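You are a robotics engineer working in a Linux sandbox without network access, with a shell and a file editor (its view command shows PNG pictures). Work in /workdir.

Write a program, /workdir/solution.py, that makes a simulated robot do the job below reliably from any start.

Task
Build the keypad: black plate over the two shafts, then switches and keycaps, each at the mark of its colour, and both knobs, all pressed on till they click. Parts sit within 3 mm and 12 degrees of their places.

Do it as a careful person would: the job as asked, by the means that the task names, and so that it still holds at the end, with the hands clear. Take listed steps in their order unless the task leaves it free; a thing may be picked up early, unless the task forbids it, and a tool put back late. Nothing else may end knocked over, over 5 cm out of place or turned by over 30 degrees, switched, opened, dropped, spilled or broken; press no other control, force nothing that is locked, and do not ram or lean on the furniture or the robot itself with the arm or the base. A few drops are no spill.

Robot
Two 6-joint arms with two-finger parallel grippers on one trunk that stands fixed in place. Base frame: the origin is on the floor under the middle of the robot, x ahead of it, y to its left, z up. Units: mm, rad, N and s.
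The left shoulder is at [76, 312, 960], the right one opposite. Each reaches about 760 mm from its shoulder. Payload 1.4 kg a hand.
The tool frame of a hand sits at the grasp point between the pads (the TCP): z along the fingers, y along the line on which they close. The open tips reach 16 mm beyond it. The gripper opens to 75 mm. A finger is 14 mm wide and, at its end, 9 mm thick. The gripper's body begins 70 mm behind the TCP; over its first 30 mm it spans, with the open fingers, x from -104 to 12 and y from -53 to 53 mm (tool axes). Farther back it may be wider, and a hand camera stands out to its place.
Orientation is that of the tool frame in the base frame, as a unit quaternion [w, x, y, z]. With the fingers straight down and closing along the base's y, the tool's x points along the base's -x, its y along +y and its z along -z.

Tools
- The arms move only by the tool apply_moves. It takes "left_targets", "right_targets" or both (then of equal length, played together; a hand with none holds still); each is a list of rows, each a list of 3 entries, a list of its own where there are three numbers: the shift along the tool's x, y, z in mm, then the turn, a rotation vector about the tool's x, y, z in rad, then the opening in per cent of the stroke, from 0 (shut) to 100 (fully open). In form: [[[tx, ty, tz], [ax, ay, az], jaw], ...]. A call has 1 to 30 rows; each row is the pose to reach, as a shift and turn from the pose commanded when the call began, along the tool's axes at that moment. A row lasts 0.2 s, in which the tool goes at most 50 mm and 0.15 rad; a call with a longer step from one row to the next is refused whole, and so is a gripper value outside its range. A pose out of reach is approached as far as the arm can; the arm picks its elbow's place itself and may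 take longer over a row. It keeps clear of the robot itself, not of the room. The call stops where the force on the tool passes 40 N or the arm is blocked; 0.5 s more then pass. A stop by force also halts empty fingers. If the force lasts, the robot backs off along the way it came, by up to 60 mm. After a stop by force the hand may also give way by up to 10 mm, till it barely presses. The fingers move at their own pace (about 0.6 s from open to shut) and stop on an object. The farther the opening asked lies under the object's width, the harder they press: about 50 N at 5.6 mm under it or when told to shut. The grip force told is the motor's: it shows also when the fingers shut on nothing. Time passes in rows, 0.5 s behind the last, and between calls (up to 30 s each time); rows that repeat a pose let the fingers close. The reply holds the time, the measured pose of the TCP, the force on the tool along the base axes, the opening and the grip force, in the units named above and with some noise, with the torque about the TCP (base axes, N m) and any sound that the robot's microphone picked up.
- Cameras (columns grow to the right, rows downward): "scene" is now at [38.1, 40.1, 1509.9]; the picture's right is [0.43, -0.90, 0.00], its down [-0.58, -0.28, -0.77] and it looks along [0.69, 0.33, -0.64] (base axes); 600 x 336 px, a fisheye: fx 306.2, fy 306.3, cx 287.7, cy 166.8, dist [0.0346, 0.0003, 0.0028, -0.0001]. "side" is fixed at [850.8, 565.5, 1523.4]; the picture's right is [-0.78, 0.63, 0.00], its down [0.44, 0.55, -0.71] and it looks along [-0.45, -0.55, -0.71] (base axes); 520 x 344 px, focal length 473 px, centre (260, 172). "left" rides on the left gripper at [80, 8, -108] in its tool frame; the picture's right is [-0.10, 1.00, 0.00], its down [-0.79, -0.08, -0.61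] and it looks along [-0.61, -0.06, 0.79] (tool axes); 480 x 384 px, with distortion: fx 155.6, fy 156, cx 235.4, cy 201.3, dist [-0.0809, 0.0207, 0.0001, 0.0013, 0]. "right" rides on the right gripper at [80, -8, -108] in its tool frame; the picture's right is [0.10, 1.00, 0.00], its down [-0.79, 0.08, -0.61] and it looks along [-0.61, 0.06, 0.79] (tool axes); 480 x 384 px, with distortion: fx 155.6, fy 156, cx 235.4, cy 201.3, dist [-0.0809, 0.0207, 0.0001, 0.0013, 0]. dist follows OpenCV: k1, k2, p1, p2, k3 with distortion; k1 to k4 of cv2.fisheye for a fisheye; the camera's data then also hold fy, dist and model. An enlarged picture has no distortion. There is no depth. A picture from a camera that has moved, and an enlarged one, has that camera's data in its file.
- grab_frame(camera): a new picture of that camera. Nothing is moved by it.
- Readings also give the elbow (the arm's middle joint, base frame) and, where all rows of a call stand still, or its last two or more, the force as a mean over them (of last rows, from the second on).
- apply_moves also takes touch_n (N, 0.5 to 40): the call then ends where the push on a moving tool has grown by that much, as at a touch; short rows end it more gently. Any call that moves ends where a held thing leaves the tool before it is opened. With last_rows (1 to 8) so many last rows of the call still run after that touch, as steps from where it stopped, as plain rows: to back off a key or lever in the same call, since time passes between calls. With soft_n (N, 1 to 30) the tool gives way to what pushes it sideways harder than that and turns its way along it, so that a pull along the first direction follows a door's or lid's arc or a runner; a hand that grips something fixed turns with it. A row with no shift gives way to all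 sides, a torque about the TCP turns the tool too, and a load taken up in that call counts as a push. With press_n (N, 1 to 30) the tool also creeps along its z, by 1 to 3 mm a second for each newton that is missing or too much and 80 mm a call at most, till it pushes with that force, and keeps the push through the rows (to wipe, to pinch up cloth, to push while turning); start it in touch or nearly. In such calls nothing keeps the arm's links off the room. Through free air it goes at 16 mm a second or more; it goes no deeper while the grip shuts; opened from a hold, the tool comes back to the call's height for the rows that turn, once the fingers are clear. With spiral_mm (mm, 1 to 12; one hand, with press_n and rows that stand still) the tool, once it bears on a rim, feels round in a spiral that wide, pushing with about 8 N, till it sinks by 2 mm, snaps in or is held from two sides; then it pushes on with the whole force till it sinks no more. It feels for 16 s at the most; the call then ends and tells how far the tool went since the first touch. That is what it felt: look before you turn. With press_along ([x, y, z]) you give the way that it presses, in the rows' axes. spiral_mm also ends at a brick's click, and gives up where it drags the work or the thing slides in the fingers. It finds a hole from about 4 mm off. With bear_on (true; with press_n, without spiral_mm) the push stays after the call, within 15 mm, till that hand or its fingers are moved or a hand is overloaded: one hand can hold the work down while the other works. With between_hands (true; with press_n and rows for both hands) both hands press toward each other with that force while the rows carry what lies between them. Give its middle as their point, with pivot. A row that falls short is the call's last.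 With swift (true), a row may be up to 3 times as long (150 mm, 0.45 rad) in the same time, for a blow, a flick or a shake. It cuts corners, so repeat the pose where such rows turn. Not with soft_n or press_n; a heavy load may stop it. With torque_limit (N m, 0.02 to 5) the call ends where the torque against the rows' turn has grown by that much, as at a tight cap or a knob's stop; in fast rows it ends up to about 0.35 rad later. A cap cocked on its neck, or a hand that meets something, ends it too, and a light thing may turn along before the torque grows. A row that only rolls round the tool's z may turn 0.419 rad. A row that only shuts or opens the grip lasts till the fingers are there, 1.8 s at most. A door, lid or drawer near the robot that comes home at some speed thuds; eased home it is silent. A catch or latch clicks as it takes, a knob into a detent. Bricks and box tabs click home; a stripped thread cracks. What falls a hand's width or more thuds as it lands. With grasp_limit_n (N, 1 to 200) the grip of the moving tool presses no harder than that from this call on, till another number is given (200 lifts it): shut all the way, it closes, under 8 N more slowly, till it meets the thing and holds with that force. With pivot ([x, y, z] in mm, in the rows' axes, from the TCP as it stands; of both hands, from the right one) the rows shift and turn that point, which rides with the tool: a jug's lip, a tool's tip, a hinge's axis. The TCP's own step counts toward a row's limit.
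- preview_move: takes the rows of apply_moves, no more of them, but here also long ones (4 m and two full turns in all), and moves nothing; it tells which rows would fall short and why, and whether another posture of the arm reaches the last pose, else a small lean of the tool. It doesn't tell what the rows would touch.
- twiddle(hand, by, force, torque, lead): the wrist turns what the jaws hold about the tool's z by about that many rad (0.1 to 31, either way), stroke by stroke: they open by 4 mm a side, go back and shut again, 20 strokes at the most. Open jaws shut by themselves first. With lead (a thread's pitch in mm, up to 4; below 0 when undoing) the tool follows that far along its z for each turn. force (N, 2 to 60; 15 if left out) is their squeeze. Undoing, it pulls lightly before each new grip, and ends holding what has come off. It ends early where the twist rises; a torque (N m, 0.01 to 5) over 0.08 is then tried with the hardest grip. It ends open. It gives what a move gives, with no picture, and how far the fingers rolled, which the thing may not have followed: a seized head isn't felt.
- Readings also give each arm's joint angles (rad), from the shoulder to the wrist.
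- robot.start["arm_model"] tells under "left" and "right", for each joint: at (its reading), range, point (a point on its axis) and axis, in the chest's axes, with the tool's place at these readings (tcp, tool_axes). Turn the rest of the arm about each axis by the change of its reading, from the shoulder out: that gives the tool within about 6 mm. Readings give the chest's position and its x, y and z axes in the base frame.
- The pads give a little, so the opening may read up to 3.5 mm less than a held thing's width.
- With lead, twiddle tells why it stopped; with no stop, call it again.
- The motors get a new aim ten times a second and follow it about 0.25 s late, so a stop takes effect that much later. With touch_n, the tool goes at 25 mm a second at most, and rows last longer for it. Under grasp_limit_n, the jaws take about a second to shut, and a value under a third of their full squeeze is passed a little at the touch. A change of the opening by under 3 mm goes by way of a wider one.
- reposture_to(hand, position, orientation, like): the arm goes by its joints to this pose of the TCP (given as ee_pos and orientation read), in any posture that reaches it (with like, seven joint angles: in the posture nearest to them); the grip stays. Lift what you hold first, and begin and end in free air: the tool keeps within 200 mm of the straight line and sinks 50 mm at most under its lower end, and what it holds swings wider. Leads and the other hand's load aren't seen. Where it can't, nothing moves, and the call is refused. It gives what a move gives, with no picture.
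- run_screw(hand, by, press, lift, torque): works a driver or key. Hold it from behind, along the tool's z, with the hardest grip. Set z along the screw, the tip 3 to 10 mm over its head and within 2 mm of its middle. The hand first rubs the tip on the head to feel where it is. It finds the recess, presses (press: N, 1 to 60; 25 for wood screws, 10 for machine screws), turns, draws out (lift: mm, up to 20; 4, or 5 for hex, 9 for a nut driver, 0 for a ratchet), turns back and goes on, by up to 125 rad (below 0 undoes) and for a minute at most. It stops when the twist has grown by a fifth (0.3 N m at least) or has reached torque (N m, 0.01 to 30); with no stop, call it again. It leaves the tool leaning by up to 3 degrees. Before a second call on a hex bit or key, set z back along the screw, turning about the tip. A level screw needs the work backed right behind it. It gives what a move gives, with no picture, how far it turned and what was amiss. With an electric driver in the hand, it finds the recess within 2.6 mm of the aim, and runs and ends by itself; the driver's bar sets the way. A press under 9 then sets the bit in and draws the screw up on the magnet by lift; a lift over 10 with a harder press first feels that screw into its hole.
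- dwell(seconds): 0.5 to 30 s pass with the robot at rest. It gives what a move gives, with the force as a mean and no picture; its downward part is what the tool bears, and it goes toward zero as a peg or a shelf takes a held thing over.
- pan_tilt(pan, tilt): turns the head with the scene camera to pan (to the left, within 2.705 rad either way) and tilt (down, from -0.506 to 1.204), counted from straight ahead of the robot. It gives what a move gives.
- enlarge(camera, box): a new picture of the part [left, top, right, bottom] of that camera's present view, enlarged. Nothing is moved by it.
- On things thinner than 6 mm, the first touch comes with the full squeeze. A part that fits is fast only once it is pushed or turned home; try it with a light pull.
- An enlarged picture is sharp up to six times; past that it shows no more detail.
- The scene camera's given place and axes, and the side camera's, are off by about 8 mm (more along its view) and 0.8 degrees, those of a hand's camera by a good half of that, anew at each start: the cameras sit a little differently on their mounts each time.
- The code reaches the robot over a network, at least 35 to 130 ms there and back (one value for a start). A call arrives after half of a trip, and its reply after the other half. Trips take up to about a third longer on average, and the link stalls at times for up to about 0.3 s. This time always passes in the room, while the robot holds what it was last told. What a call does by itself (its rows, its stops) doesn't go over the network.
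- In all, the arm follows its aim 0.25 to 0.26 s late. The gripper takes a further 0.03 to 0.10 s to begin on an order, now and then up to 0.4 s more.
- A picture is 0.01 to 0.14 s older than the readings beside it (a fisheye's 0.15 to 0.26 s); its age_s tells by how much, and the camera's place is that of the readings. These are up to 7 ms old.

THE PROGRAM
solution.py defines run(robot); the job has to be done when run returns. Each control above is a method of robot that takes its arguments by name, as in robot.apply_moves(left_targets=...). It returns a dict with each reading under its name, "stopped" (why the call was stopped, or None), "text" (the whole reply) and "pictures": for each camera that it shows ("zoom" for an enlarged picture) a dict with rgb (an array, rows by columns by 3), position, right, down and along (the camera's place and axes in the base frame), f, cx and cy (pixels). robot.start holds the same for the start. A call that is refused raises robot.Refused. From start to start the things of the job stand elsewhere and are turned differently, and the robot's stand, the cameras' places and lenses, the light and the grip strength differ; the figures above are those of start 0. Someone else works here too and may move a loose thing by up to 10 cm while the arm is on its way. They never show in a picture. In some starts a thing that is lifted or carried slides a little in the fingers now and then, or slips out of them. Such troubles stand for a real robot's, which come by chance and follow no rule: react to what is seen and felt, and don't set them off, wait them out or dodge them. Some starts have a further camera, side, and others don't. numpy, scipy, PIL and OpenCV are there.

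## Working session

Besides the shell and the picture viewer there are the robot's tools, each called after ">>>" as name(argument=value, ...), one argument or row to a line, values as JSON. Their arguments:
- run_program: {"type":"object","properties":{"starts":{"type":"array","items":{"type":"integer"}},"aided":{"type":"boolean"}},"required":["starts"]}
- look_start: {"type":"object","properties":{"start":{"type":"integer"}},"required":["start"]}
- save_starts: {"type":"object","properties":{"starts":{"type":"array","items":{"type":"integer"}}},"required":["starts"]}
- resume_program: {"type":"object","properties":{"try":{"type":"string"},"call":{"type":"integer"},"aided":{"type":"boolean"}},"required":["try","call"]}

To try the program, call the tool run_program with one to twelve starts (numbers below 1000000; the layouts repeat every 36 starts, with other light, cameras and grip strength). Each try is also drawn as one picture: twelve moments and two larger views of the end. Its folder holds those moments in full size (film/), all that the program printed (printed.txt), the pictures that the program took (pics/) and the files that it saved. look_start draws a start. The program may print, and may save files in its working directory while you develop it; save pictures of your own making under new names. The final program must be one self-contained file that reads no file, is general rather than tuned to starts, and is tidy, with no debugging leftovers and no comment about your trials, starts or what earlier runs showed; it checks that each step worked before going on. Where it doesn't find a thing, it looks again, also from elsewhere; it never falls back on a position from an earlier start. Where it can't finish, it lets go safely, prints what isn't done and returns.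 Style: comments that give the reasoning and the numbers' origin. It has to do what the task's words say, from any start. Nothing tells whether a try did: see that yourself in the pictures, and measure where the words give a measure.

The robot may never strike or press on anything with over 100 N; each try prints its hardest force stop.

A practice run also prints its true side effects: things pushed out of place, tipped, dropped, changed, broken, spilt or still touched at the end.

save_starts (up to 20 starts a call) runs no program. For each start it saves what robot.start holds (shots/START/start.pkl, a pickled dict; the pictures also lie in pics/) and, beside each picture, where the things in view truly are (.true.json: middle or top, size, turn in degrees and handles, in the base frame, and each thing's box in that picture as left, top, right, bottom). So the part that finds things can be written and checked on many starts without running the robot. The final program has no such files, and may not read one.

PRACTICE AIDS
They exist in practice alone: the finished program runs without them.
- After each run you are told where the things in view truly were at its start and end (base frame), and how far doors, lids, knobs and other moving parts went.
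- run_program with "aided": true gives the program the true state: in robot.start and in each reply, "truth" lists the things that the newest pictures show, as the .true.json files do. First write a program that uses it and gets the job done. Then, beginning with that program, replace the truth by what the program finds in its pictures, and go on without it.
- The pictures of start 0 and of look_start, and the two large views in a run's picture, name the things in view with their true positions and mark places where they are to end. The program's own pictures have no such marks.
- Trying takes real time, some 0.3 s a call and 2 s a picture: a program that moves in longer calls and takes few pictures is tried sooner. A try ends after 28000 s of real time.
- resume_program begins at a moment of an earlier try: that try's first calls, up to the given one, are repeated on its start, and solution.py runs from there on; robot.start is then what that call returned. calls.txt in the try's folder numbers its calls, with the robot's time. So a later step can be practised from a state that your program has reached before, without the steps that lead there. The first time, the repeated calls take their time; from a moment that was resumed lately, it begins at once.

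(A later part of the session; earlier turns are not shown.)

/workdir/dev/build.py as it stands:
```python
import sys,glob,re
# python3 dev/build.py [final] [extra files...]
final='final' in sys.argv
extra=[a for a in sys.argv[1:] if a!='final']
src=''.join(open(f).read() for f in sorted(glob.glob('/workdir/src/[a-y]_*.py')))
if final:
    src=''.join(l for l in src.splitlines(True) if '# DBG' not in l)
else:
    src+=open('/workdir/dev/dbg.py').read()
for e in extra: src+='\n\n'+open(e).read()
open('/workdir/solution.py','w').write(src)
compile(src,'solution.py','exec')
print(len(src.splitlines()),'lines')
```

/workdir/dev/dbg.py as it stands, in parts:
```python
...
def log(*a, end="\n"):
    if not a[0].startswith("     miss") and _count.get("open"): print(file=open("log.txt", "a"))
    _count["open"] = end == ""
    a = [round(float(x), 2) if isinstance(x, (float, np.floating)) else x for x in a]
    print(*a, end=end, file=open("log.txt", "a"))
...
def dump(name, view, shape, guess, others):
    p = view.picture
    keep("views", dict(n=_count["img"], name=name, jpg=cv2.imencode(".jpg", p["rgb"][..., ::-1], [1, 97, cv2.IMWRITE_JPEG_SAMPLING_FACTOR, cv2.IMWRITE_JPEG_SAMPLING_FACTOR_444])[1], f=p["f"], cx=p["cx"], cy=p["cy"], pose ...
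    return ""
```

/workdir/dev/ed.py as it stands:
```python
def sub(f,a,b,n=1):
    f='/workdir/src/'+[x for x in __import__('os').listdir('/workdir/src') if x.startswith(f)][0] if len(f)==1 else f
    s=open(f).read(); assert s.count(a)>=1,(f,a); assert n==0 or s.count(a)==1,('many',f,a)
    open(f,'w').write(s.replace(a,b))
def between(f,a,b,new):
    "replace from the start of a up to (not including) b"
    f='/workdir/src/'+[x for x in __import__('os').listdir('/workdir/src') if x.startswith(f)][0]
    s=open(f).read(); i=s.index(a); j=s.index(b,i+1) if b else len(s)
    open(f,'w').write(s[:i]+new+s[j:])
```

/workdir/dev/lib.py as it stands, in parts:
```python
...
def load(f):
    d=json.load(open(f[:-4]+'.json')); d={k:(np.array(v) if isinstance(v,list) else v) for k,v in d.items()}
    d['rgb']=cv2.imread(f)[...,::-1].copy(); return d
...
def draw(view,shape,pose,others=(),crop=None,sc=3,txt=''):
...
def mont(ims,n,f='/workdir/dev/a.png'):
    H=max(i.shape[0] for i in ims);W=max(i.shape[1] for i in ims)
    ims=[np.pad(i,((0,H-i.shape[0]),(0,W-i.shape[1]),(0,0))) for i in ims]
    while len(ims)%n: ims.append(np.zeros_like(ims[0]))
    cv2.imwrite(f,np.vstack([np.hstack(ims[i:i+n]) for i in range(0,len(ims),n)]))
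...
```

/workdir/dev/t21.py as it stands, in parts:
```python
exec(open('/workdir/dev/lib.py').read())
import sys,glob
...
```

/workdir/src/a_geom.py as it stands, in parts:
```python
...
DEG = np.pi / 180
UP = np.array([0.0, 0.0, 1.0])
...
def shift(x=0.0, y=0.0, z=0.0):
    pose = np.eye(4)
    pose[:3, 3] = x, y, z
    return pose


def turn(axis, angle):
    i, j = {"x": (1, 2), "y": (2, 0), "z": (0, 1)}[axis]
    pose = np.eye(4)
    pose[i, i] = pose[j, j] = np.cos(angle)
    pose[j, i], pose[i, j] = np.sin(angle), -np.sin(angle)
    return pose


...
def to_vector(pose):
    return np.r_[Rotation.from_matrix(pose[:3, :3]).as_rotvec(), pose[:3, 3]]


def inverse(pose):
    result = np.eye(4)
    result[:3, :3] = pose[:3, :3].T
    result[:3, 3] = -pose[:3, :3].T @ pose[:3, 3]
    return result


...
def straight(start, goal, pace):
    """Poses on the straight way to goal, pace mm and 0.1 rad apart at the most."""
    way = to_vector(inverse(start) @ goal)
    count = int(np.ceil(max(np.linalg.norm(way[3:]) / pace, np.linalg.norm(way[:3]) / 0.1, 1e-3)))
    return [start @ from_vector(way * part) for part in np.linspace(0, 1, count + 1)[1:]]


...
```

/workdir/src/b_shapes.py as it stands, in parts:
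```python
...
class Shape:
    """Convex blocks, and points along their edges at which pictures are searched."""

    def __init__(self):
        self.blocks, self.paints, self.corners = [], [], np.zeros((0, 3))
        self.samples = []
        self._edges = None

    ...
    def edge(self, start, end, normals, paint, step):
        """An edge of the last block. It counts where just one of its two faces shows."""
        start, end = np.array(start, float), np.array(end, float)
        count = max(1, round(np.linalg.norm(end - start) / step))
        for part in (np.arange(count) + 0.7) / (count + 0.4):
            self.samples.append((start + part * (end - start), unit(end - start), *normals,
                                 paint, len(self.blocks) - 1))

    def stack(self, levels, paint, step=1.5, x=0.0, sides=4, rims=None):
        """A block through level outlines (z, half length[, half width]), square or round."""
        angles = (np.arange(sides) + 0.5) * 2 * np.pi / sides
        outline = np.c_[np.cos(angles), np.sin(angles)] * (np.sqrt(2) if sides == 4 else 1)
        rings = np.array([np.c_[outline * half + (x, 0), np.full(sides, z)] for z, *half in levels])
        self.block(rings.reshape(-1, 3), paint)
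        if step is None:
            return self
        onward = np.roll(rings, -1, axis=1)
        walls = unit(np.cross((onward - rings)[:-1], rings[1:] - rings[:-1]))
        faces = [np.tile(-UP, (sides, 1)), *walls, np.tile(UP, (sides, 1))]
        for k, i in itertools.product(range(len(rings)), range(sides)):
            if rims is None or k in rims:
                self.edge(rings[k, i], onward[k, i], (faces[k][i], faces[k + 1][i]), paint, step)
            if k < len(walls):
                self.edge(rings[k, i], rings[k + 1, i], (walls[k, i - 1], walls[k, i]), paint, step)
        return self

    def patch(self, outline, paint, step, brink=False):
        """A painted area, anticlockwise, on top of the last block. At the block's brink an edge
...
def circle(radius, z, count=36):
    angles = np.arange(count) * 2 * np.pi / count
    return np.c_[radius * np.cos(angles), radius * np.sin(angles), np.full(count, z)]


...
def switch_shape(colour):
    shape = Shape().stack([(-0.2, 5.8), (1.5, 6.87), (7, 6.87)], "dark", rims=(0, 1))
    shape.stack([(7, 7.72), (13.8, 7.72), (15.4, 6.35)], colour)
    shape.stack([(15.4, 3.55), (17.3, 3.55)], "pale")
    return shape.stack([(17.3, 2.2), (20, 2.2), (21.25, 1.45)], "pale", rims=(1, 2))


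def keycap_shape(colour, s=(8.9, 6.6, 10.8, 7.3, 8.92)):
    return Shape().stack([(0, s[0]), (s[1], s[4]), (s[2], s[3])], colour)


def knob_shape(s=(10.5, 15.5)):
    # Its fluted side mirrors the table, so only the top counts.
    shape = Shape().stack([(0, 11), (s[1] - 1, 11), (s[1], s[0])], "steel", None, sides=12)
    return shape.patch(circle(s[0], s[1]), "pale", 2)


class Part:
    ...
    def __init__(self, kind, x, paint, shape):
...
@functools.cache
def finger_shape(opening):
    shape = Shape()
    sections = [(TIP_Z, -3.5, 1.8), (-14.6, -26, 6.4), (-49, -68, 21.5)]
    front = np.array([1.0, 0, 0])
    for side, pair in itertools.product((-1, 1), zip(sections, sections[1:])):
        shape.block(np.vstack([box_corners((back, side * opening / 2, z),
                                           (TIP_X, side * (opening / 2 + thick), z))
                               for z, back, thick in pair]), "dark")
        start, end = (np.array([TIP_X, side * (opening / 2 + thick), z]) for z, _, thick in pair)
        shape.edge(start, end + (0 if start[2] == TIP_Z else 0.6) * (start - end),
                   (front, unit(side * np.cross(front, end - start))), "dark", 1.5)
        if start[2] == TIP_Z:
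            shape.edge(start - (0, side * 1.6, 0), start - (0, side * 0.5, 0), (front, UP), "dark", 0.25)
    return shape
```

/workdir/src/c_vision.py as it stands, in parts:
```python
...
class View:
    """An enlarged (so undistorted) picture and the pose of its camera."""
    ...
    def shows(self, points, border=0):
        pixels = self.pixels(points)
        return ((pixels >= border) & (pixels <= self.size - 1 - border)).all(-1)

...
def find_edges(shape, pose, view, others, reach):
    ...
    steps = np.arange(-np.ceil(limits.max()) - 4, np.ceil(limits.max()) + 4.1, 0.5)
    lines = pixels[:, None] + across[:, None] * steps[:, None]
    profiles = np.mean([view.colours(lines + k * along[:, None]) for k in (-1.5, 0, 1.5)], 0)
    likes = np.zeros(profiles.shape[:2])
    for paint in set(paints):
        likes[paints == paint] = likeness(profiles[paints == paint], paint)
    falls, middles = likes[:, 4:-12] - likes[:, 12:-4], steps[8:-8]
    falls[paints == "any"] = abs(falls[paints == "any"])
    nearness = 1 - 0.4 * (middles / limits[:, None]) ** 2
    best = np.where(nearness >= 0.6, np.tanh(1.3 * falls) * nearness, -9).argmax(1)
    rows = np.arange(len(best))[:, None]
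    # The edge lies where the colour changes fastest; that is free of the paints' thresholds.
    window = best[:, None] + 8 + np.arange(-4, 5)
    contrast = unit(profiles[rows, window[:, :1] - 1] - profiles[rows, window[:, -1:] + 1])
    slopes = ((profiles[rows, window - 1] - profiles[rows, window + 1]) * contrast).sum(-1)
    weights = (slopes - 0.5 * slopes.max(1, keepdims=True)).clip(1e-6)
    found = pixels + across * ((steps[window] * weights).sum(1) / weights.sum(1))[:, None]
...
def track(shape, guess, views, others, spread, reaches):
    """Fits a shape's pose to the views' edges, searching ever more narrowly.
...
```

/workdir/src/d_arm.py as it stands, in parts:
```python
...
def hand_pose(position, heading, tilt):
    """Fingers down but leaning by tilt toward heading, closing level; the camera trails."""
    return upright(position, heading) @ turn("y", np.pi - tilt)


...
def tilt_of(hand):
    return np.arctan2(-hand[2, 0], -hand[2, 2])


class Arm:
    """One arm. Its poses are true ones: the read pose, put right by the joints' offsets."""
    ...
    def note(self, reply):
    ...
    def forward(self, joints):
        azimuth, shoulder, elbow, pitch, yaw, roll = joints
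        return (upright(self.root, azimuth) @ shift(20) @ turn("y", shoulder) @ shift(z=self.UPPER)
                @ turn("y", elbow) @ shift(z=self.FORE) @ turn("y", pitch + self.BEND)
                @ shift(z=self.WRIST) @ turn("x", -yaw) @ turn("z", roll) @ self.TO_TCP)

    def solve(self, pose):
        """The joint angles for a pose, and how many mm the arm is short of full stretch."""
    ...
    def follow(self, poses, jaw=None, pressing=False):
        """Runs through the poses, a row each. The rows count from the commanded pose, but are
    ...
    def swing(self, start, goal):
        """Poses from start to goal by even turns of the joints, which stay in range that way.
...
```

View /tmp/a.png

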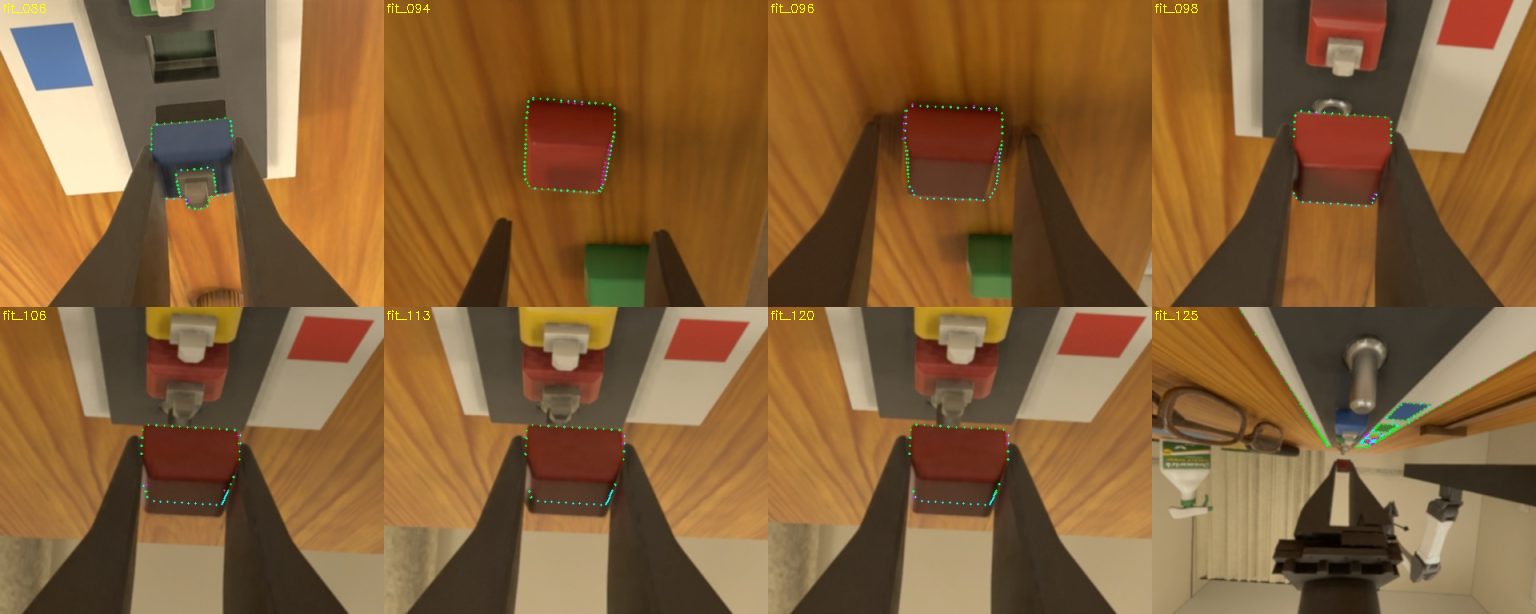

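```bash
cd /workdir && cp -r src /tmp/src_old && cat > dev/rp.py <<'E'
exec(open('/workdir/dev/lib.py').read())
def L(f):
    o=[];f=open(f,'rb')
    while 1:
        try:o.append(pickle.load(f))
        except EOFError:return o
def mk(m): return globals()[m[0]](*m[1])
def replay(run,pred):
    for d in L(f'/workdir/runs/{run}/views.pkl'):
        if pred(d):
            d['view']=View(dict(rgb=cv2.imdecode(d['jpg'],1)[...,::-1].copy(),f=d['f'],cx=d['cx'],cy=d['cy']),d['pose'])
            d['S']=mk(d['shape']); d['O']=[(mk(m),T) for m,T in d['others']]; d['run']=run
            d['open']=[m[1][0] for m,T in d['others'] if m[0]=='finger_shape'][0]; d['hand']=d['others'][0][1]
            yield d
def pv(T):
    v=to_vector(T); return f"{v[3:]} {v[:3]/DEG}"
E
python3 - <<'E'
exec(open('dev/ed.py').read())
sub('b','''    def stack(self, levels, paint, step=1.5, x=0.0, sides=4, rims=None):
        """A block through level outlines (z, half length[, half width]), square or round."""''','''    def stack(self, levels, paint, step=1.5, x=0.0, sides=4, rims=None, ridge=False):
        """A block through level outlines (z, half length[, half width]), square or round.
        With ridge, the top's rim also counts where the wall under it shows."""''')
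sub('b','''                self.edge(rings[k, i], rings[k + 1, i], (walls[k, i - 1], walls[k, i]), paint, step)
''','''                self.edge(rings[k, i], rings[k + 1, i], (walls[k, i - 1], walls[k, i]), paint, step)
            elif ridge:
                self.edge(rings[k, i], onward[k, i], (faces[k][i] - 0.3 * UP, -UP), "any", step)
''')
sub('b','''def keycap_shape(colour, s=(8.9, 6.6, 10.8, 7.3, 8.92)):
    return Shape().stack([(0, s[0]), (s[1], s[4]), (s[2], s[3])], colour)''','''def keycap_shape(colour):
    return Shape(glossy=True).stack([(0, 8.9), (6.6, 8.92), (10.8, 7.3)], colour, ridge=True)''')
sub('b','''def knob_shape(s=(10.5, 15.5)):
    # Its fluted side mirrors the table, so only the top counts.
    shape = Shape().stack([(0, 11), (s[1] - 1, 11), (s[1], s[0])], "steel", None, sides=12)
    return shape.patch(circle(s[0], s[1]), "pale", 2)''','''def knob_shape():
    # Its fluted side mirrors the table, so only the top counts.
    shape = Shape().stack([(0, 11), (14.5, 11), (15.5, 10.5)], "steel", None, sides=12)
    return shape.patch(circle(10.5, 15.5), "pale", 2)''')
sub('b','''    def __init__(self):
        self.blocks, self.paints''','''    def __init__(self, glossy=False):
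        self.glossy = glossy
        self.blocks, self.paints''')
sub('b','shape = Shape().stack([(-0.2, 5.8)','shape = Shape(glossy=True).stack([(-0.2, 5.8)')
sub('c','''    nearness = 1 - 0.4''','''    if shape.glossy:
        # A face that mirrors something loses its paint; then any sharp change counts, but less.
        logs = np.log(profiles.clip(0) + 15)
        change = np.linalg.norm(logs[:, 4:-12] - logs[:, 12:-4], axis=-1)
        falls = np.where(falls > -0.2, np.maximum(falls, 0.55 * np.tanh(1.8 * change - 0.15)), falls)
    nearness = 1 - 0.4''')
E
cat > dev/t22.py <<'E'
exec(open('/workdir/dev/rp.py').read())
import sys
ims=[]
for run in ('019_start33','019_start34','019_start5','019_start6'):
    for d in replay(run,lambda d:'keycap' in d['name']):
        if d['open']>19: continue
        v,S,O,g=d['view'],d['S'],d['O'],d['guess']
        T,sh=track(S,g,[v],O,(.01,.03,.02,1.5,.5,.7),(2.5,1.2,.6))
        res=[track(S,g@shift(x)@turn('y',p*DEG),[v],O,(.01,.15,.02,3,.5,2),(3,2,1,.6)) for x in(-3,0,3) for p in (-12,0,12)]
        T2,sh2=max(res,key=lambda r:r[1])
        print(run[9:],d['n'],d['name'],'tilt %.0f'%(tilt_of(d['hand'])/DEG),pv(inverse(g)@T),round(sh,2),'|',pv(inverse(g)@T2),round(sh2,2))
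        ims.append(draw(v,S,T2,O,crop=85,sc=1,txt=f"{run[9:]} {d['n']} {sh2:.2f}"))
mont(ims,8)
E
python3 dev/t22.py | sed -e 's/  */ /g'
```

```text
33 98 red keycap tilt 22 [ 2.16 -0.27 0.83] [-0.12 1.38 0.6 ] 0.76 | [ 1.42 -0.22 1.23] [-0.17 1.89 0.31] 0.83
33 106 red keycap tilt 38 [ 0.75 -0.45 0.67] [ 0.14 -0.62 -0.97] 0.56 | [ 2.97 -0.34 1.68] [ 0.31 -13.04 -0.72] 0.93
33 113 red keycap tilt 40 [ 1.25 -0.3 0.62] [0.14 0.28 0.16] 0.46 | [ 3.43 -0.52 1.81] [ 0.32 -13.16 -0.51] 0.87
33 120 red keycap tilt 40 [ 1.03 -0.45 0.67] [ 0.21 0.12 -0.77] 0.6 | [ 3.4 -0.4 1.82] [ 0.28 -13.23 -0.84] 0.95
33 135 yellow keycap tilt 15 [ 2.68 -0.16 1.21] [ 0.4 1.18 -0.36] 0.81 | [ 1.92 -0.1 2. ] [ 0.52 0.78 -0.32] 0.91
33 143 yellow keycap tilt 16 [ 2.55 -0.09 1.27] [ 0.57 0.99 -0.69] 0.95 | [ 1.25 -0.15 2.37] [ 0.48 0.73 -0.6 ] 0.96
33 158 green keycap tilt 15 [0.22 0.02 0.32] [0.13 1.18 0.12] 0.74 | [-0.59 0.17 0.92] [-0.08 1.55 0.03] 0.85
33 171 blue keycap tilt 16 [-0.66 0.1 0.37] [-0.01 0.72 0.15] 0.87 | [-1.05 0.07 0.71] [ 0.03 0.71 -0.04] 0.93
33 185 red keycap tilt 22 [-0.54 0.37 0.8 ] [ 0.43 -0.03 -1.09] 0.76 | [-2. 0.36 1.69] [ 0.38 0.53 -1.22] 0.87
33 195 red keycap tilt 22 [-0.61 0.37 0.68] [ 0.51 -0.08 -0.98] 0.94 | [-0.96 0.36 0.9 ] [ 0.6 -0.01 -0.99] 0.96
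34 133 red keycap tilt 15 [0.56 0.42 0.32] [-0.31 0.92 0.43] 0.89 | [0.48 0.42 0.36] [-0.33 1.1 0.39] 0.91
34 145 yellow keycap tilt 15 [0.51 0.38 0.31] [-0.56 0.86 1.07] 0.96 | [-0.01 0.36 0.79] [-0.55 1.05 1.06] 0.98
34 157 green keycap tilt 8 [-0.25 -0.54 0.15] [-0.18 1.05 0.34] 0.82 | [-0.77 -0.52 0.66] [-0.21 1.41 0.33] 0.84
5 190 red keycap tilt 22 [-0.28 0.05 0.22] [ 0.11 1.24 -0.27] 0.89 | [-0.99 0.04 0.7 ] [ 0.19 1.64 -0.15] 0.94
5 204 yellow keycap tilt 15 [-0.97 0.27 0.05] [ 0.24 0.24 -1.01] 0.88 | [-0.93 0.3 -0.03] [ 0.16 0.4 -0.94] 0.9
5 218 green keycap tilt 15 [-0.66 -0.41 -0.09] [ 0.39 1.76 -0.43] 0.96 | [-1.2 -0.46 0.34] [ 0.41 2.26 -0.4 ] 0.98
5 236 blue keycap tilt 15 [-0.73 0.17 -0.06] [ 0.38 1.77 -1.21] 0.84 | [-1.12 0.18 0.29] [ 0.42 2.04 -1.07] 0.86
6 131 yellow keycap tilt 15 [ 1.21 -0.46 0.1 ] [0.19 0.26 0.68] 0.95 | [ 1.5 -0.55 -0.14] [0.24 0.11 0.64] 0.95
6 159 green keycap tilt 15 [ 1. -0.4 0.32] [ 0.1 -0.57 0.97] 0.82 | [ 1.42 -0.43 0.03] [-0. -1.13 1.07] 0.9
6 177 blue keycap tilt 22 [ 3.02 -0.1 0.86] [0.24 0.41 0.21] 0.89 | [ 4.85 -0.21 -0.27] [ 0.05 -0.11 -0.1 ] 0.93
6 183 blue keycap tilt 59 [-0.18 -0.09 1.3 ] [ 0.15 -1.53 0.23] 0.85 | [-3.58 0.11 1.25] [ 0.43 -1.43 -0.9 ] 0.91
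6 191 blue keycap tilt 60 [-1.37 -0.27 1.15] [ 0.02 -1.59 -1.79] 0.75 | [-9.13 -0.01 0.78] [-0.15 -3.3 -1.63] 0.76
```

View /workdir/dev/a.png

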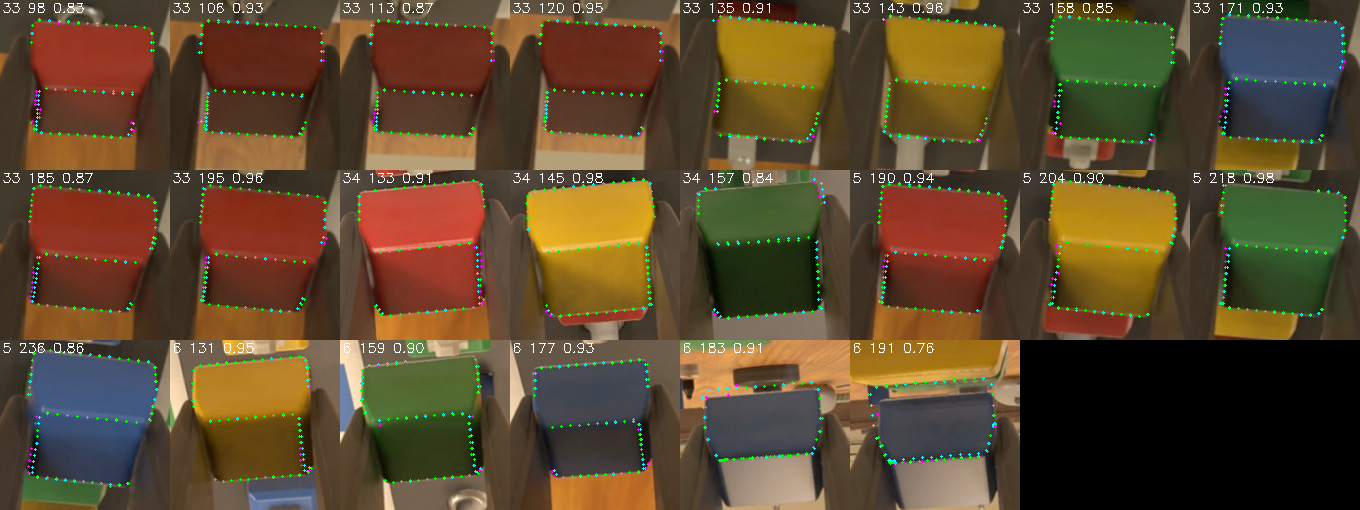

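```bash
cd /workdir && for s in 33 34 5 6; do echo == $s; grep -h "  ON\|TOUCH\|bias" runs/019_start$s/log.txt | grep -v plate | sed -e 's/  */ /g' -e 's/\] \[.*//' -e 's/switch/sw/;s/keycap/cap/;s/TOUCH/T/' | tr '\n' ';'; echo; done
cat > dev/t23.py <<'E'
exec(open('/workdir/dev/rp.py').read())
ims=[]
for run in ('019_start33','019_start34','019_start5','019_start6'):
    for d in replay(run,lambda d:'keycap' in d['name']):
        if d['open']<25: continue
        v,S,O,g=d['view'],d['S'],d['O'],d['guess']
        res=[track(S,g@shift(x,0,z),[v],O,(.01,.01,.1,4,3,8),(4,2.5,1.5,.6)) for x in(-3,0,3) for z in (0,)]
        T,sh=max(res,key=lambda r:r[1])
        print(run[9:],d['n'],d['name'][:4],'t%.0f'%(tilt_of(d['hand'])/DEG),'g',g[2,3].round(1),T[:3,3],round(sh,2),end='; ')
        if 'blue' in d['name']: ims.append(draw(v,S,T,O,crop=75,sc=1,txt=f"{run[9:]} {d['n']} {sh:.2f}"))
    print()
mont(ims,9)
E
python3 dev/t23.py | sed -e 's/  */ /g'
```

```text
== 33
 ON red sw [ 0.21 0.04 -0.54; ON yellow sw [ 0.13 0.08 -0.53; T green sw [ 0.16 -0.12 0.18; ON2 green sw [ 0.5 0.04 -0.99; ON blue sw [ 0.34 0.08 -0.45; T red cap [-1.56 -0.3 1.21; ON2 red cap [-1.4 -0.3 -0.54; T red cap [ 0.48 -1.73 3.19; T red cap [ 2.09 -1.84 3.76; T yellow cap [ 0.34 -0.14 0.68; ON2 yellow cap [ 0.62 -0.45 0.42; T yellow cap [ 0.39 -0.71 0.65; ON2 yellow cap [ 0.51 -0.38 -0.41; T green cap [1.26 0.24 0.02; ON2 green cap [ 1.4 -0.03 -1.07; T blue cap [ 0.82 -0.21 0.31; ON2 blue cap [ 1.02 0.01 -0.79; T red cap [ 1.16 -0.19 0.08; ON2 red cap [ 1.31 -0.28 -0.21; T red cap [ 1.79 -0.56 -0.1 ; ON2 red cap [ 1.52 0.1 -1.16; T knob [ 3.26 -0.92 10.63; bias 0.61; T knob [ 1.83 -0.43 10.43; bias 0.94; T knob [ 2.46 -0.63 10.6 ; bias 0.65; T knob [ 0.59 -0.25 10.54; bias 0.77; ON knob [ 0.97 0. -0.69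; ON knob [ 1.15 0.41 -1. ;
== 34
 ON red sw [-0.19 -0.07 -0.2 ; ON yellow sw [-0.35 -0.05 -0.12; T green sw [0.31 4.29 6.42; T green sw [-0.77 2.84 6.17; T green sw [-0.79 2.9 6.65; ON green sw [-1.56 -0.12 -0.06; T blue sw [0.28 3.09 5.86; ON blue sw [ 0.22 -0.03 -0.53; T red cap [ 0.08 -0.52 1.03; ON2 red cap [ 0.29 -0.2 -0.01; T yellow cap [ 0.1 -0.37 1.17; ON2 yellow cap [ 0.32 -0.08 0.07; T green cap [ 0.06 -0.06 1.11; ON2 green cap [ 0.05 0.03 -0.01; T knob [0.73 0.27 0.18; ON2 knob [ 0.95 0.66 -0.92; ON knob [0.27 0.5 0.04;
== 5
 T red sw [ 2.95 -0.6 5.99; T red sw [ 1.56 -0.12 6.36; T red sw [2.67 0.96 6.43; T red sw [3.24 0.13 6.08; ON red sw [0.64 0.02 0.16; T yellow sw [ 2.14 -1.19 5.91; T yellow sw [2.8 0.89 6.26; ON yellow sw [-0.56 0. -0.01; T green sw [ 4.1 -0.51 5.43; T green sw [0.64 0.04 0.43; ON2 green sw [ 0.48 -0. 0.29; T blue sw [-0.18 0.66 5.88; T blue sw [ 2.18 -0.19 6.51; T blue sw [1.88 0.62 6.47; T blue sw [ 3.22 -0.11 6.36; ON blue sw [ 0.37 -0.06 0.22; T red cap [ 0.25 -0.19 1. ; ON2 red cap [ 0.33 -0.13 -0.27; T yellow cap [0.32 0.18 0.92; ON2 yellow cap [ 0.4 0.07 -0.41; T green cap [-0.35 -0.03 1.18; ON2 green cap [-0.19 -0.04 0.1 ; T blue cap [0.45 0.3 0.78; ON2 blue cap [ 0.72 0.23 -0.37; T knob [ 1.87 -0.16 0.62; ON2 knob [ 1.85 0.01 -0.54; ON knob [ 0.74 0.32 -0.27;
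== 6
 T red sw [ 2.51 -1.54 5.54; ON red sw [ 0.3 -0.01 -0.68; ON yellow sw [-0.69 -0.01 0.3 ; T green sw [2.71 1.03 5.91; T green sw [1.1 3.7 5.88; T green sw [0.07 0.01 0.23; ON2 green sw [ 0.38 -0.04 -0.65; T blue sw [-0.15 -0. -0.1 ; ON2 blue sw [-0.12 -0. -0.19; T yellow cap [-0.16 0.15 1.55; ON2 yellow cap [-0.08 -0.14 0.09; T green cap [0.88 0.13 0.84; ON2 green cap [ 0.73 -0.21 -0.63; T blue cap [-1.51 0.06 -3.3 ; ON2 blue cap [-0.99 0.03 -4.36; T blue cap [-1.36 1.25 -0.96; ON2 blue cap [ 3.14 0.8 -2.25; T blue cap [ 1.68 -0.73 -4.31; ON knob [ 0.75 -0.3 -0.54; T knob [ 1.98 -0.8 9.46; bias 2.5; T knob [ 2.91 -1.07 9.37; bias 2.5; ON knob [ 0.96 0.46 -1.42;
33 94 red t22 g 760.3 [ 343.12 -220.07 756.3 ] 0.79; 33 95 red t22 g 760.3 [ 342.7 -220.6 756.8] 0.71; 33 96 red t22 g 757.2 [ 342.93 -220.67 757.56] 0.62; 33 130 yell t15 g 760.3 [ 431.93 -177.09 758.57] 0.79; 33 131 yell t15 g 757.2 [ 431.3 -175.95 756.84] 0.86; 33 132 yell t15 g 757.2 [ 430.63 -174.81 756.79] 0.86; 33 133 yell t15 g 757.2 [ 430.73 -174.37 756.94] 0.82; 33 154 gree t15 g 760.3 [ 333.81 -165.45 755.86] 0.63; 33 155 gree t15 g 757.6 [ 334.14 -164.76 756.62] 0.83; 33 156 gree t15 g 757.6 [ 334.12 -164.14 756.64] 0.85; 33 168 blue t15 g 760.3 [ 379.05 -300.29 755.1 ] 0.76; 33 169 blue t15 g 756.8 [ 379.69 -300.47 755.15] 0.86; 33 180 red t22 g 760.3 [ 393.78 -224.29 755.77] 0.77; 33 181 red t22 g 756.8 [ 393.53 -224.27 757.21] 0.72; 33 182 red t22 g 756.8 [ 393.42 -223.79 757.15] 0.66; 33 183 red t22 g 756.8 [ 393.64 -223.49 756.67] 0.7; 
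34 129 red t15 g 763.3 [275.27 249.38 761.03] 0.84; 34 130 red t15 g 761.7 [275.86 250.95 759.87] 0.84; 34 131 red t15 g 761.7 [275.93 252.26 760.1 ] 0.81; 34 142 yell t15 g 763.3 [400.83 245.67 763. ] 0.72; 34 143 yell t15 g 762.0 [402.82 249.33 759.98] 0.75; 34 154 gree t8 g 763.3 [324.91 226.64 760.52] 0.84; 34 155 gree t8 g 762.0 [326.1 227.25 759.64] 0.92; 34 166 blue t-10 g 745.1 [207. 126.92 765.68] 0.82; 34 167 blue t-13 g 759.0 [208.46 127.77 757.95] 0.74; 34 168 blue t-13 g 759.0 [208.46 127.77 758.01] 0.74; 34 169 blue t-13 g 759.0 [208.41 127.71 758.19] 0.75; 34 172 blue t-10 g 746.4 [206.88 125.74 764.39] 0.82; 34 173 blue t-13 g 760.2 [208. 125.72 758.03] 0.74; 34 176 blue t-10 g 749.6 [206.37 124.84 761.68] 0.75; 34 177 blue t-11 g 749.6 [206.36 124.28 761.25] 0.87; 34 178 blue t-12 g 762.5 [206.8 124.19 761.29] 0.84; 34 179 blue t-10 g 762.5 [207.47 123.99 760.1 ] 0.9; 34 182 blue t-10 g 750.7 [206.16 125.34 763.05] 0.83; 34 183 blue t-10 g 750.7 [205.99 124.69 762.58] 0.81; 34 184 blue t-11 g 762.4 [206.86 124.08 760.28] 0.82; 34 185 blue t-9 g 762.4 [207.1 124.79 762.23] 0.81; 
5 185 red t22 g 757.0 [ 296.91 -113.6 755.1 ] 0.67; 5 186 red t22 g 757.3 [ 296.37 -112.72 755.71] 0.75; 5 187 red t22 g 757.3 [ 296.23 -112.32 755.41] 0.66; 5 188 red t22 g 757.3 [ 295.63 -112.11 755.17] 0.7; 5 199 yell t15 g 757.0 [349.35 -76.88 757.27] 0.83; 5 200 yell t15 g 757.1 [347.86 -75.7 755.65] 0.83; 5 201 yell t15 g 757.1 [348.48 -76.58 755.72] 0.8; 5 202 yell t15 g 757.1 [349.4 -77.32 755.77] 0.83; 5 215 gree t15 g 757.0 [ 257.75 -179.39 755.49] 0.68; 5 216 gree t15 g 757.5 [ 257.04 -177.65 755. ] 0.81; 5 231 blue t15 g 757.0 [ 363.05 -147.86 754.82] 0.77; 5 232 blue t15 g 756.5 [ 363.91 -147.42 754.18] 0.83; 5 233 blue t15 g 756.5 [ 363.39 -147.36 754.7 ] 0.91; 5 234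 blue t15 g 756.5 [ 363.31 -146.99 754.53] 0.92; 
6 124 red t15 g 762.1 [ 368.03 -128.42 766.34] 0.06; 6 127 yell t15 g 762.1 [352.14 -82.13 762.1 ] 0.94; 6 128 yell t15 g 762.1 [351.97 -82.03 762.15] 0.96; 6 129 yell t15 g 762.2 [351.56 -81.51 761.31] 0.94; 6 148 gree t14 g 762.1 [ 516.58 -101.37 756.83] 0.8; 6 149 gree t15 g 757.2 [515.6 -99.93 755.66] 0.89; 6 150 gree t15 g 757.2 [515.39 -98.39 755.38] 0.89; 6 152 gree t15 g 762.1 [364.78 -59.61 760.36] 0.72; 6 153 gree t15 g 762.1 [363.93 -60.16 760.39] 0.72; 6 154 gree t15 g 762.3 [364.45 -59.07 760.43] 0.8; 6 155 gree t15 g 762.3 [364.18 -58.9 760.58] 0.85; 6 156 gree t16 g 762.3 [363.94 -58.92 760.96] 0.86; 6 157 gree t16 g 762.3 [364.21 -58.98 760.73] 0.83; 6 168 blue t15 g 762.1 [ 349.58 -229.52 756.94] 0.83; 6 169 blue t15 g 758.4 [ 349.23 -228.11 756.36] 0.79; 6 170 blue t15 g 758.4 [ 349.2 -226.52 756.76] 0.81; 6 171 blue t15 g 758.4 [ 348.78 -227.1 757.16] 0.82; 6 173 blue t22 g 762.1 [365.03 -58.25 760.78] 0.77; 6 174 blue t22 g 762.1 [365.28 -58.53 760.51] 0.91; 6 175 blue t22 g 762.1 [364.13 -59.38 760.56] 0.8; 
```

View /workdir/dev/a.png

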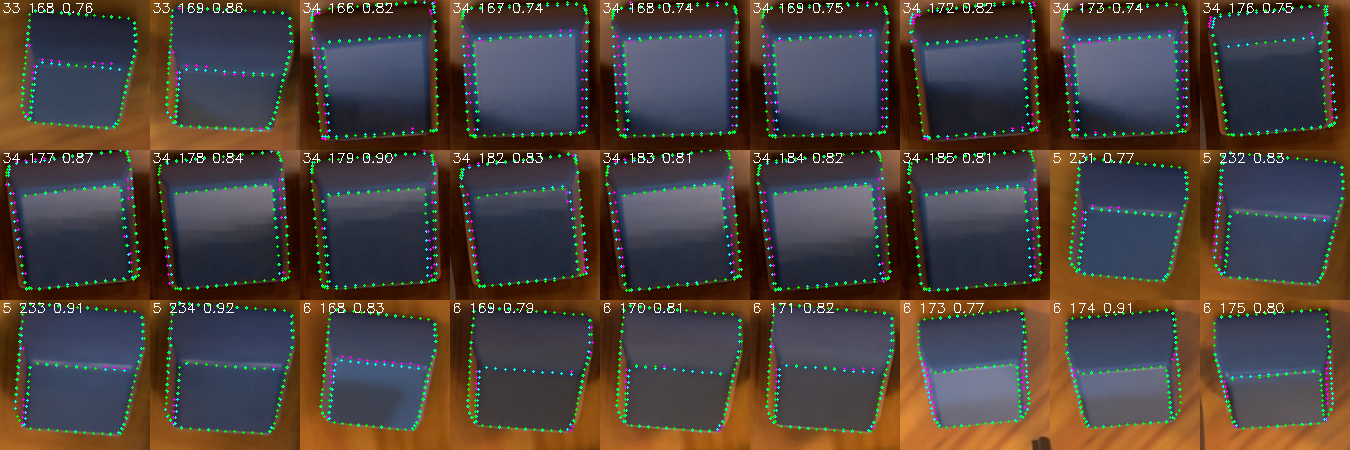

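```bash
cd /workdir && for f in x1 x2 x3 x4 x5; do echo "== $f"; head -c 700 dev/$f.py; done; echo; cat dev/t21.py | head -30; cat dev/t20.py | head -20
```

```text
== x1
def tq(robot, name, k=0):
    t = [t for t in robot.start["truth"] if t["name"] == name][k]
    return upright([*t["centre"][:2], t["foot_top_z"][0]], t["yaw"] * DEG)

def around(shape, pose, margin):
    c = shape.corners
    return carry(pose, box_corners(c.min(0) - margin, c.max(0) + margin))

def travel(arm, goal, height=850, jaw=None):
    start = arm.pose
    a = shift(z=max(0, height - start[2, 3])) @ start
    b = shift(z=max(0, height - goal[2, 3])) @ goal
    poses = arm.swing(start, a) + arm.swing(a, b) + [b]
    arm.follow(poses, jaw)
    arm.line(goal, 15)

def settle(arm, goal, tol=(.6, 1.2), tries=4):
    for _ in range(tries):
        e = arm.pose[:3, 3] - goal[:3, 3]
       == x2
def lift(arm, h):
    G = shift(z=h) @ arm.pose
    for _ in range(4):
        arm.line(shift(z=G[2, 3] - arm.pose[2, 3]) @ arm.pose, 15)
        if arm.pose[2, 3] > G[2, 3] - 6: break

def run(robot):
    L, case, a = start_up(robot)
    PS = sh = plate_shape(); b = a - np.pi / 2
    held = pick(L, sh, tq(robot, "black switch plate"), b, 10 * DEG, -1.5, 36, np.pi)
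    case, G = hover(L, sh, held, case, np.eye(4), 20, period=np.pi, heading=b)
    L.line(shift(z=8) @ G, 3)
    press(L, 10, 3, spiral_mm=3)
    case = state(L, sh, held, case, np.eye(4))
    L.grip(50); lift(L, 25)
    O = [(PS, np.eye(4))]
    for k, c, hd, low, err in ((3, "blue", -50, 10, (0, 0)), (2, "green", -50, 10, (1.5, == x3
def run(robot):
    L = Arm(robot, "left"); R = Arm(robot, "right")
    travel(R, hand_pose([200, -530, 1050], -60 * DEG, 10 * DEG))
    travel(L, hand_pose([450, 100, 850], 0, 15 * DEG))
    q = L.solve(L.read)[0]; D = []
    def step(dq, rows=1):
        nonlocal q
        s = to_vector(inverse(L.forward(q)) @ L.forward(q + dq)); q = q + dq
        r = L.note(robot.apply_moves(left_targets=[[s[3:].tolist(), s[:3].tolist(), 100]] * rows))
        D.append((r["clock"], q.copy(), L.solve(L.read)[0], r["left_joint angles"], r["left_ee_pos"], r["left_wrist_force"]))
    for k in range(6): step(np.zeros(6))
    for j in range(6):
        d = np.eye(6)[j] * (.002 if j < 3 else .004)
        for s== x4
def lift(arm, h):
    G = shift(z=h) @ arm.pose
    for _ in range(4):
        arm.line(shift(z=G[2, 3] - arm.pose[2, 3]) @ arm.pose, 15)
        if arm.pose[2, 3] > G[2, 3] - 6: break
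CM = case_shape(COLOURS, marks_only=True)
def see_case(arm, case):
    v = arm.look(around(CS, case, 10)); o = [arm.fingers()]
    T, q = track(CM, case, [v], o, [.02, .02, .03, 6, 6, 4], (10, 6, 3))
    T, q = track(CS, T, [v], o, [.02, .02, .03, 6, 6, 4], (2.5, 1.2, .6)); log("case", q, sketch(v, CS, T, o)); return T
def tips(arm, case, tag):
    T = inverse(case) @ arm.pose
    log("TIPS", tag, carry(T, [(TIP_FRONT, 0, TIP_Z), (TIP_BACK, 0, TIP_Z)]).ravel(), "w", arm.opening)
def run(robot):
    L, case, a == x5
def run(robot):
    for h in ("left", "right"):
        arm = Arm(robot, h); s = arm.side
        P = hand_pose([135, 580 * s, 1050], 75 * s * DEG, 5 * DEG)
        arm.follow(arm.swing(arm.pose, P) + [P])
    r = robot.pan_tilt(pan=0.0, tilt=1.1)
    for y in (40, 165):
        for x in (48, 208, 368):
            robot.enlarge(camera="scene", box=[x, y, x + 160, y + 120])

exec(open('/workdir/dev/lib.py').read())
import sys,glob
np.set_printoptions(precision=3,suppress=True,linewidth=160)
class Rb: pass
rb=Rb(); rb.start=pickle.load(open('shots/0/start.pkl','rb')); arms={h:Arm(rb,h) for h in ('left','right')}
def jac(a,q):
    T=a.forward(q); J=[]
    for k in range(6):
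        e=np.zeros(6); e[k]=1e-4; U=a.forward(q+e)
        J.append(np.r_[(U[:3,3]-T[:3,3])/1000,T[:3,:3]@to_vector(inverse(T)@U)[:3]]/1e-4)
    return np.array(J).T
X=[];Y=[]
for f in glob.glob('runs/01[78]*/press.pkl'):
    f=open(f,'rb')
    while 1:
        try: h,aim,read,F=pickle.load(f)
        except EOFError: break
        a=arms[h]; q=a.solve(read)[0]; X.append(q-a.solve(aim)[0]); Y.append(jac(a,q).T@F)
X=np.array(X);Y=np.array(Y); print(len(X))
for k in range(6):
    p=np.polyfit(X[:,k],Y[:,k],1); print(k,'K,b',p,'sd dq deg',X[:,k].std()/DEG,'mean',X[:,k].mean()/DEG,'res',np.std(Y[:,k]-np.polyval(p,X[:,k])),'thru0',X[:,k]@Y[:,k]/(X[:,k]@X[:,k]), 'inv',Y[:,k]@Y[:,k]/(X[:,k]@Y[:,k]))
a=arms['left']
for r,t in ((250,0),(380,15),(480,15),(560,33),(640,48)):
    q=a.solve(hand_pose((60+r,300,805),0,t*DEG))[0]; J=jac(a,q)
    for kw in (10,40):
        C=J@np.diag(1/np.array([80,80,80,kw,10,10.]))@J.T
        print(r,t,kw,'per N down: dx,dz mm',C[[0,2],2]*1000,'pitch deg',C[4,2]/DEG,'Cxx',C[0,0]*1000,'Cyy',C[1,1]*1000, 'Fx/Fz if held', -C[0,2]/C[0,0])
exec(open('/workdir/dev/lib.py').read())
import sys,re,json,os
np.set_printoptions(precision=2,suppress=True)
class Rb: pass
rb=Rb(); rb.start=pickle.load(open('shots/0/start.pkl','rb')); arms={h:Arm(rb,h) for h in ('left','right')}
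for run in sys.argv[1:]:
    T=open(f'runs/{run}/texts.txt').read().split('clock')[1:]
    C=[l.split() for l in open(f'runs/{run}/calls.txt')]
    mv=[int(c[0]) for c in C if c[3]=='apply_moves']
    D={'left':[],'right':[]}
    tm={c[1]:int(c[0]) for c in C if c[3]=='apply_moves'}
    for t in T:
        n=tm.get(t.split()[1],-5)
        f=f'runs/{run}/pics/{n+1:03d}_zoom.json'
        if not os.path.exists(f): continue
        p=json.load(open(f))
        for h,a in arms.items():
            g=lambda k: eval(re.search(h+'_'+k+r': (\[.*?\])',t).group(1))
            w,x,y,z=g('orientation'); R=shift(*g('ee_pos')); R[:3,:3]=Rotation.from_quat([x,y,z,w]).as_matrix()
            d=to_vector(inverse(R)@camera_pose(p)@inverse(a.given_mount))
```

```bash
cd /workdir && cat > dev/x6.py <<'E'
def run(robot):
    L = Arm(robot, "left"); R = Arm(robot, "right")
    P = hand_pose([135, -580, 1050], -75 * DEG, 5 * DEG); R.follow(R.swing(R.pose, P) + [P])
    rng = np.random.default_rng(1)
    out = []
    def raw(cmd, poses):
        L.note(robot.apply_moves(left_targets=[[s[3:].tolist(), s[:3].tolist(), 100] for s in (to_vector(inverse(cmd) @ p) for p in poses)]))
        return poses[-1]
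    def err(G): return (L.read[:3, 3] - G[:3, 3]).copy()
    def ln(G, pace): raw(L.read, [*straight(L.read, G, pace), G])
    for reach, tilt in ((320, 10), (430, 15), (520, 22), (600, 38)):
        C = hand_pose([60 + reach, 300, 900], 0, tilt * DEG)
        L.follow(L.swing(L.pose, C) + [C])
        for rep in range(5):
            for name in "ABCDE":
                G = shift(*rng.uniform(-5, 5, 2), 0) @ C
                ln(shift(*rng.uniform(-15, 15, 2), 32) @ G, 20); ln(shift(z=14) @ G, 8)
                E = []
                if name == "A":
                    for it in range(2):
                        ln(shift(z=7) @ G, 4); ln(shift(z=2.5) @ G, 4); E.append(err(G))
                    ln(shift(z=-2) @ G, 3); E.append(err(G))
                elif name == "D":
                    for h in (10, 7, 4.5, 2.5):
                        ln(shift(z=h) @ G, 3); E.append(err(G))
                    E = E[2:]
                    ln(shift(z=-2) @ G, 3); E.append(err(G))
                else:
                    H = shift(z=2.5) @ G
                    cmd = L.read; aim = H
                    for it in range(3):
                        q = L.solve(aim)[0]; down = L.solve(shift(z=-10) @ aim)[0] - q
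                        if name == "B": back = shift(z=12) @ aim
                        else:
                            back = L.forward(q - down - np.where(abs(down) > 1e-3, np.sign(down), 1) * np.array([.008, .004, .008, .01, .01, 0]))
                        if name == "E": rows = [back, back, *straight(back, aim, 1.5), aim, aim]
                        else: rows = [back, back, *straight(back, aim, 4), aim]
                        cmd = raw(cmd, rows); E.append(err(G))
                        aim = shift(*(H[:3, 3] - L.read[:3, 3])) @ aim
                    goal = shift(*(G[:3, 3] - L.read[:3, 3] - 2 * UP)) @ cmd
                    goal = shift(z=goal[2, 3] - cmd[2, 3]) @ cmd
                    raw(cmd, [*straight(cmd, goal, 1.5 if name == "E" else 3), goal]); E.append(err(G)); E = E[1:]
                out.append((reach, name, np.array(E)))
    pickle.dump(out, open("x6.pkl", "wb"))
E
python3 dev/build.py dev/x6.py
```

```text
1737 lines
```

>>> run_program(
  starts=[5],
  aided=true,
)

```text
start 5: the program ran to its end; ended at 1058 s after 645 calls; force stops 0; side effects: none; picture: runs/020_start5/film.png
truly, at the start (base frame, mm): keypad case middle [496.0, -26.0, 778.0], turned -134.0 degrees; black switch plate middle [378.0, 35.0, 774.0], turned -127.0 degrees; red key switch middle [513.0, 118.0, 771.0], turned -2.0 degrees; yellow key switch middle [585.0, 118.0, 771.0], turned 38.0 degrees; green key switch middle [446.0, 138.0, 771.0], turned 164.0 degrees; blue key switch middle [527.0, 165.0, 771.0], turned -155.0 degrees; red keycap middle [303.0, -112.0, 765.0], turned -51.0 degrees; yellow keycap middle [359.0, -79.0, 765.0], turned 120.0 degrees; green keycap middle [267.0, -181.0, 765.0], turned -112.0 degrees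; blue keycap middle [370.0, -148.0, 765.0], turned 154.0 degrees; silver knob middle [397.0, -110.0, 768.0], turned -141.0 degrees; silver knob middle [419.0, -241.0, 768.0], turned -60.0 degrees; plate rest middle [378.0, 35.0, 766.0], turned -127.0 degrees; folded glasses middle [564.0, -112.0, 781.0], turned -131.0 degrees; power bank middle [555.0, -244.0, 772.0], turned -135.0 degrees; charging cord middle [500.0, -381.0, 762.0]
truly, at the end (base frame, mm): keypad case middle [496.0, -26.0, 778.0], turned -134.0 degrees; black switch plate middle [378.0, 35.0, 774.0], turned -127.0 degrees; red key switch middle [513.0, 118.0, 771.0], turned -2.0 degrees; yellow key switch middle [585.0, 118.0, 771.0], turned 38.0 degrees; green key switch middle [446.0, 138.0, 771.0], turned 164.0 degrees; blue key switch middle [527.0, 165.0, 771.0], turned -155.0 degrees; red keycap middle [303.0, -112.0, 765.0], turned -51.0 degrees; yellow keycap middle [359.0, -79.0, 765.0], turned 120.0 degrees; green keycap middle [267.0, -181.0, 765.0], turned -112.0 degrees; blue keycap middle [370.0, -148.0, 765.0], turned 154.0 degrees; silver knob middle [397.0, -110.0, 768.0], turned -141.0 degrees; silver knob middle [419.0, -241.0, 768.0], turned -60.0 degrees; green stylus middle [25.0, -590.0, 830.0], turned -135.0 degrees; round holder middle [25.0, -590.0, 780.0], turned -135.0 degrees; glasses case middle [728.0, -21.0, 780.0], turned -125.0 degrees; trackpad middle [233.0, -806.0, 768.0], slid to -0.0 (shut 0.0, open 1.0)
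truly, parts that move: trackpad slides from 0 (shut) to 1 (open) mm: -0 at the start, -0 to -0 on the way, -0 at the end
```

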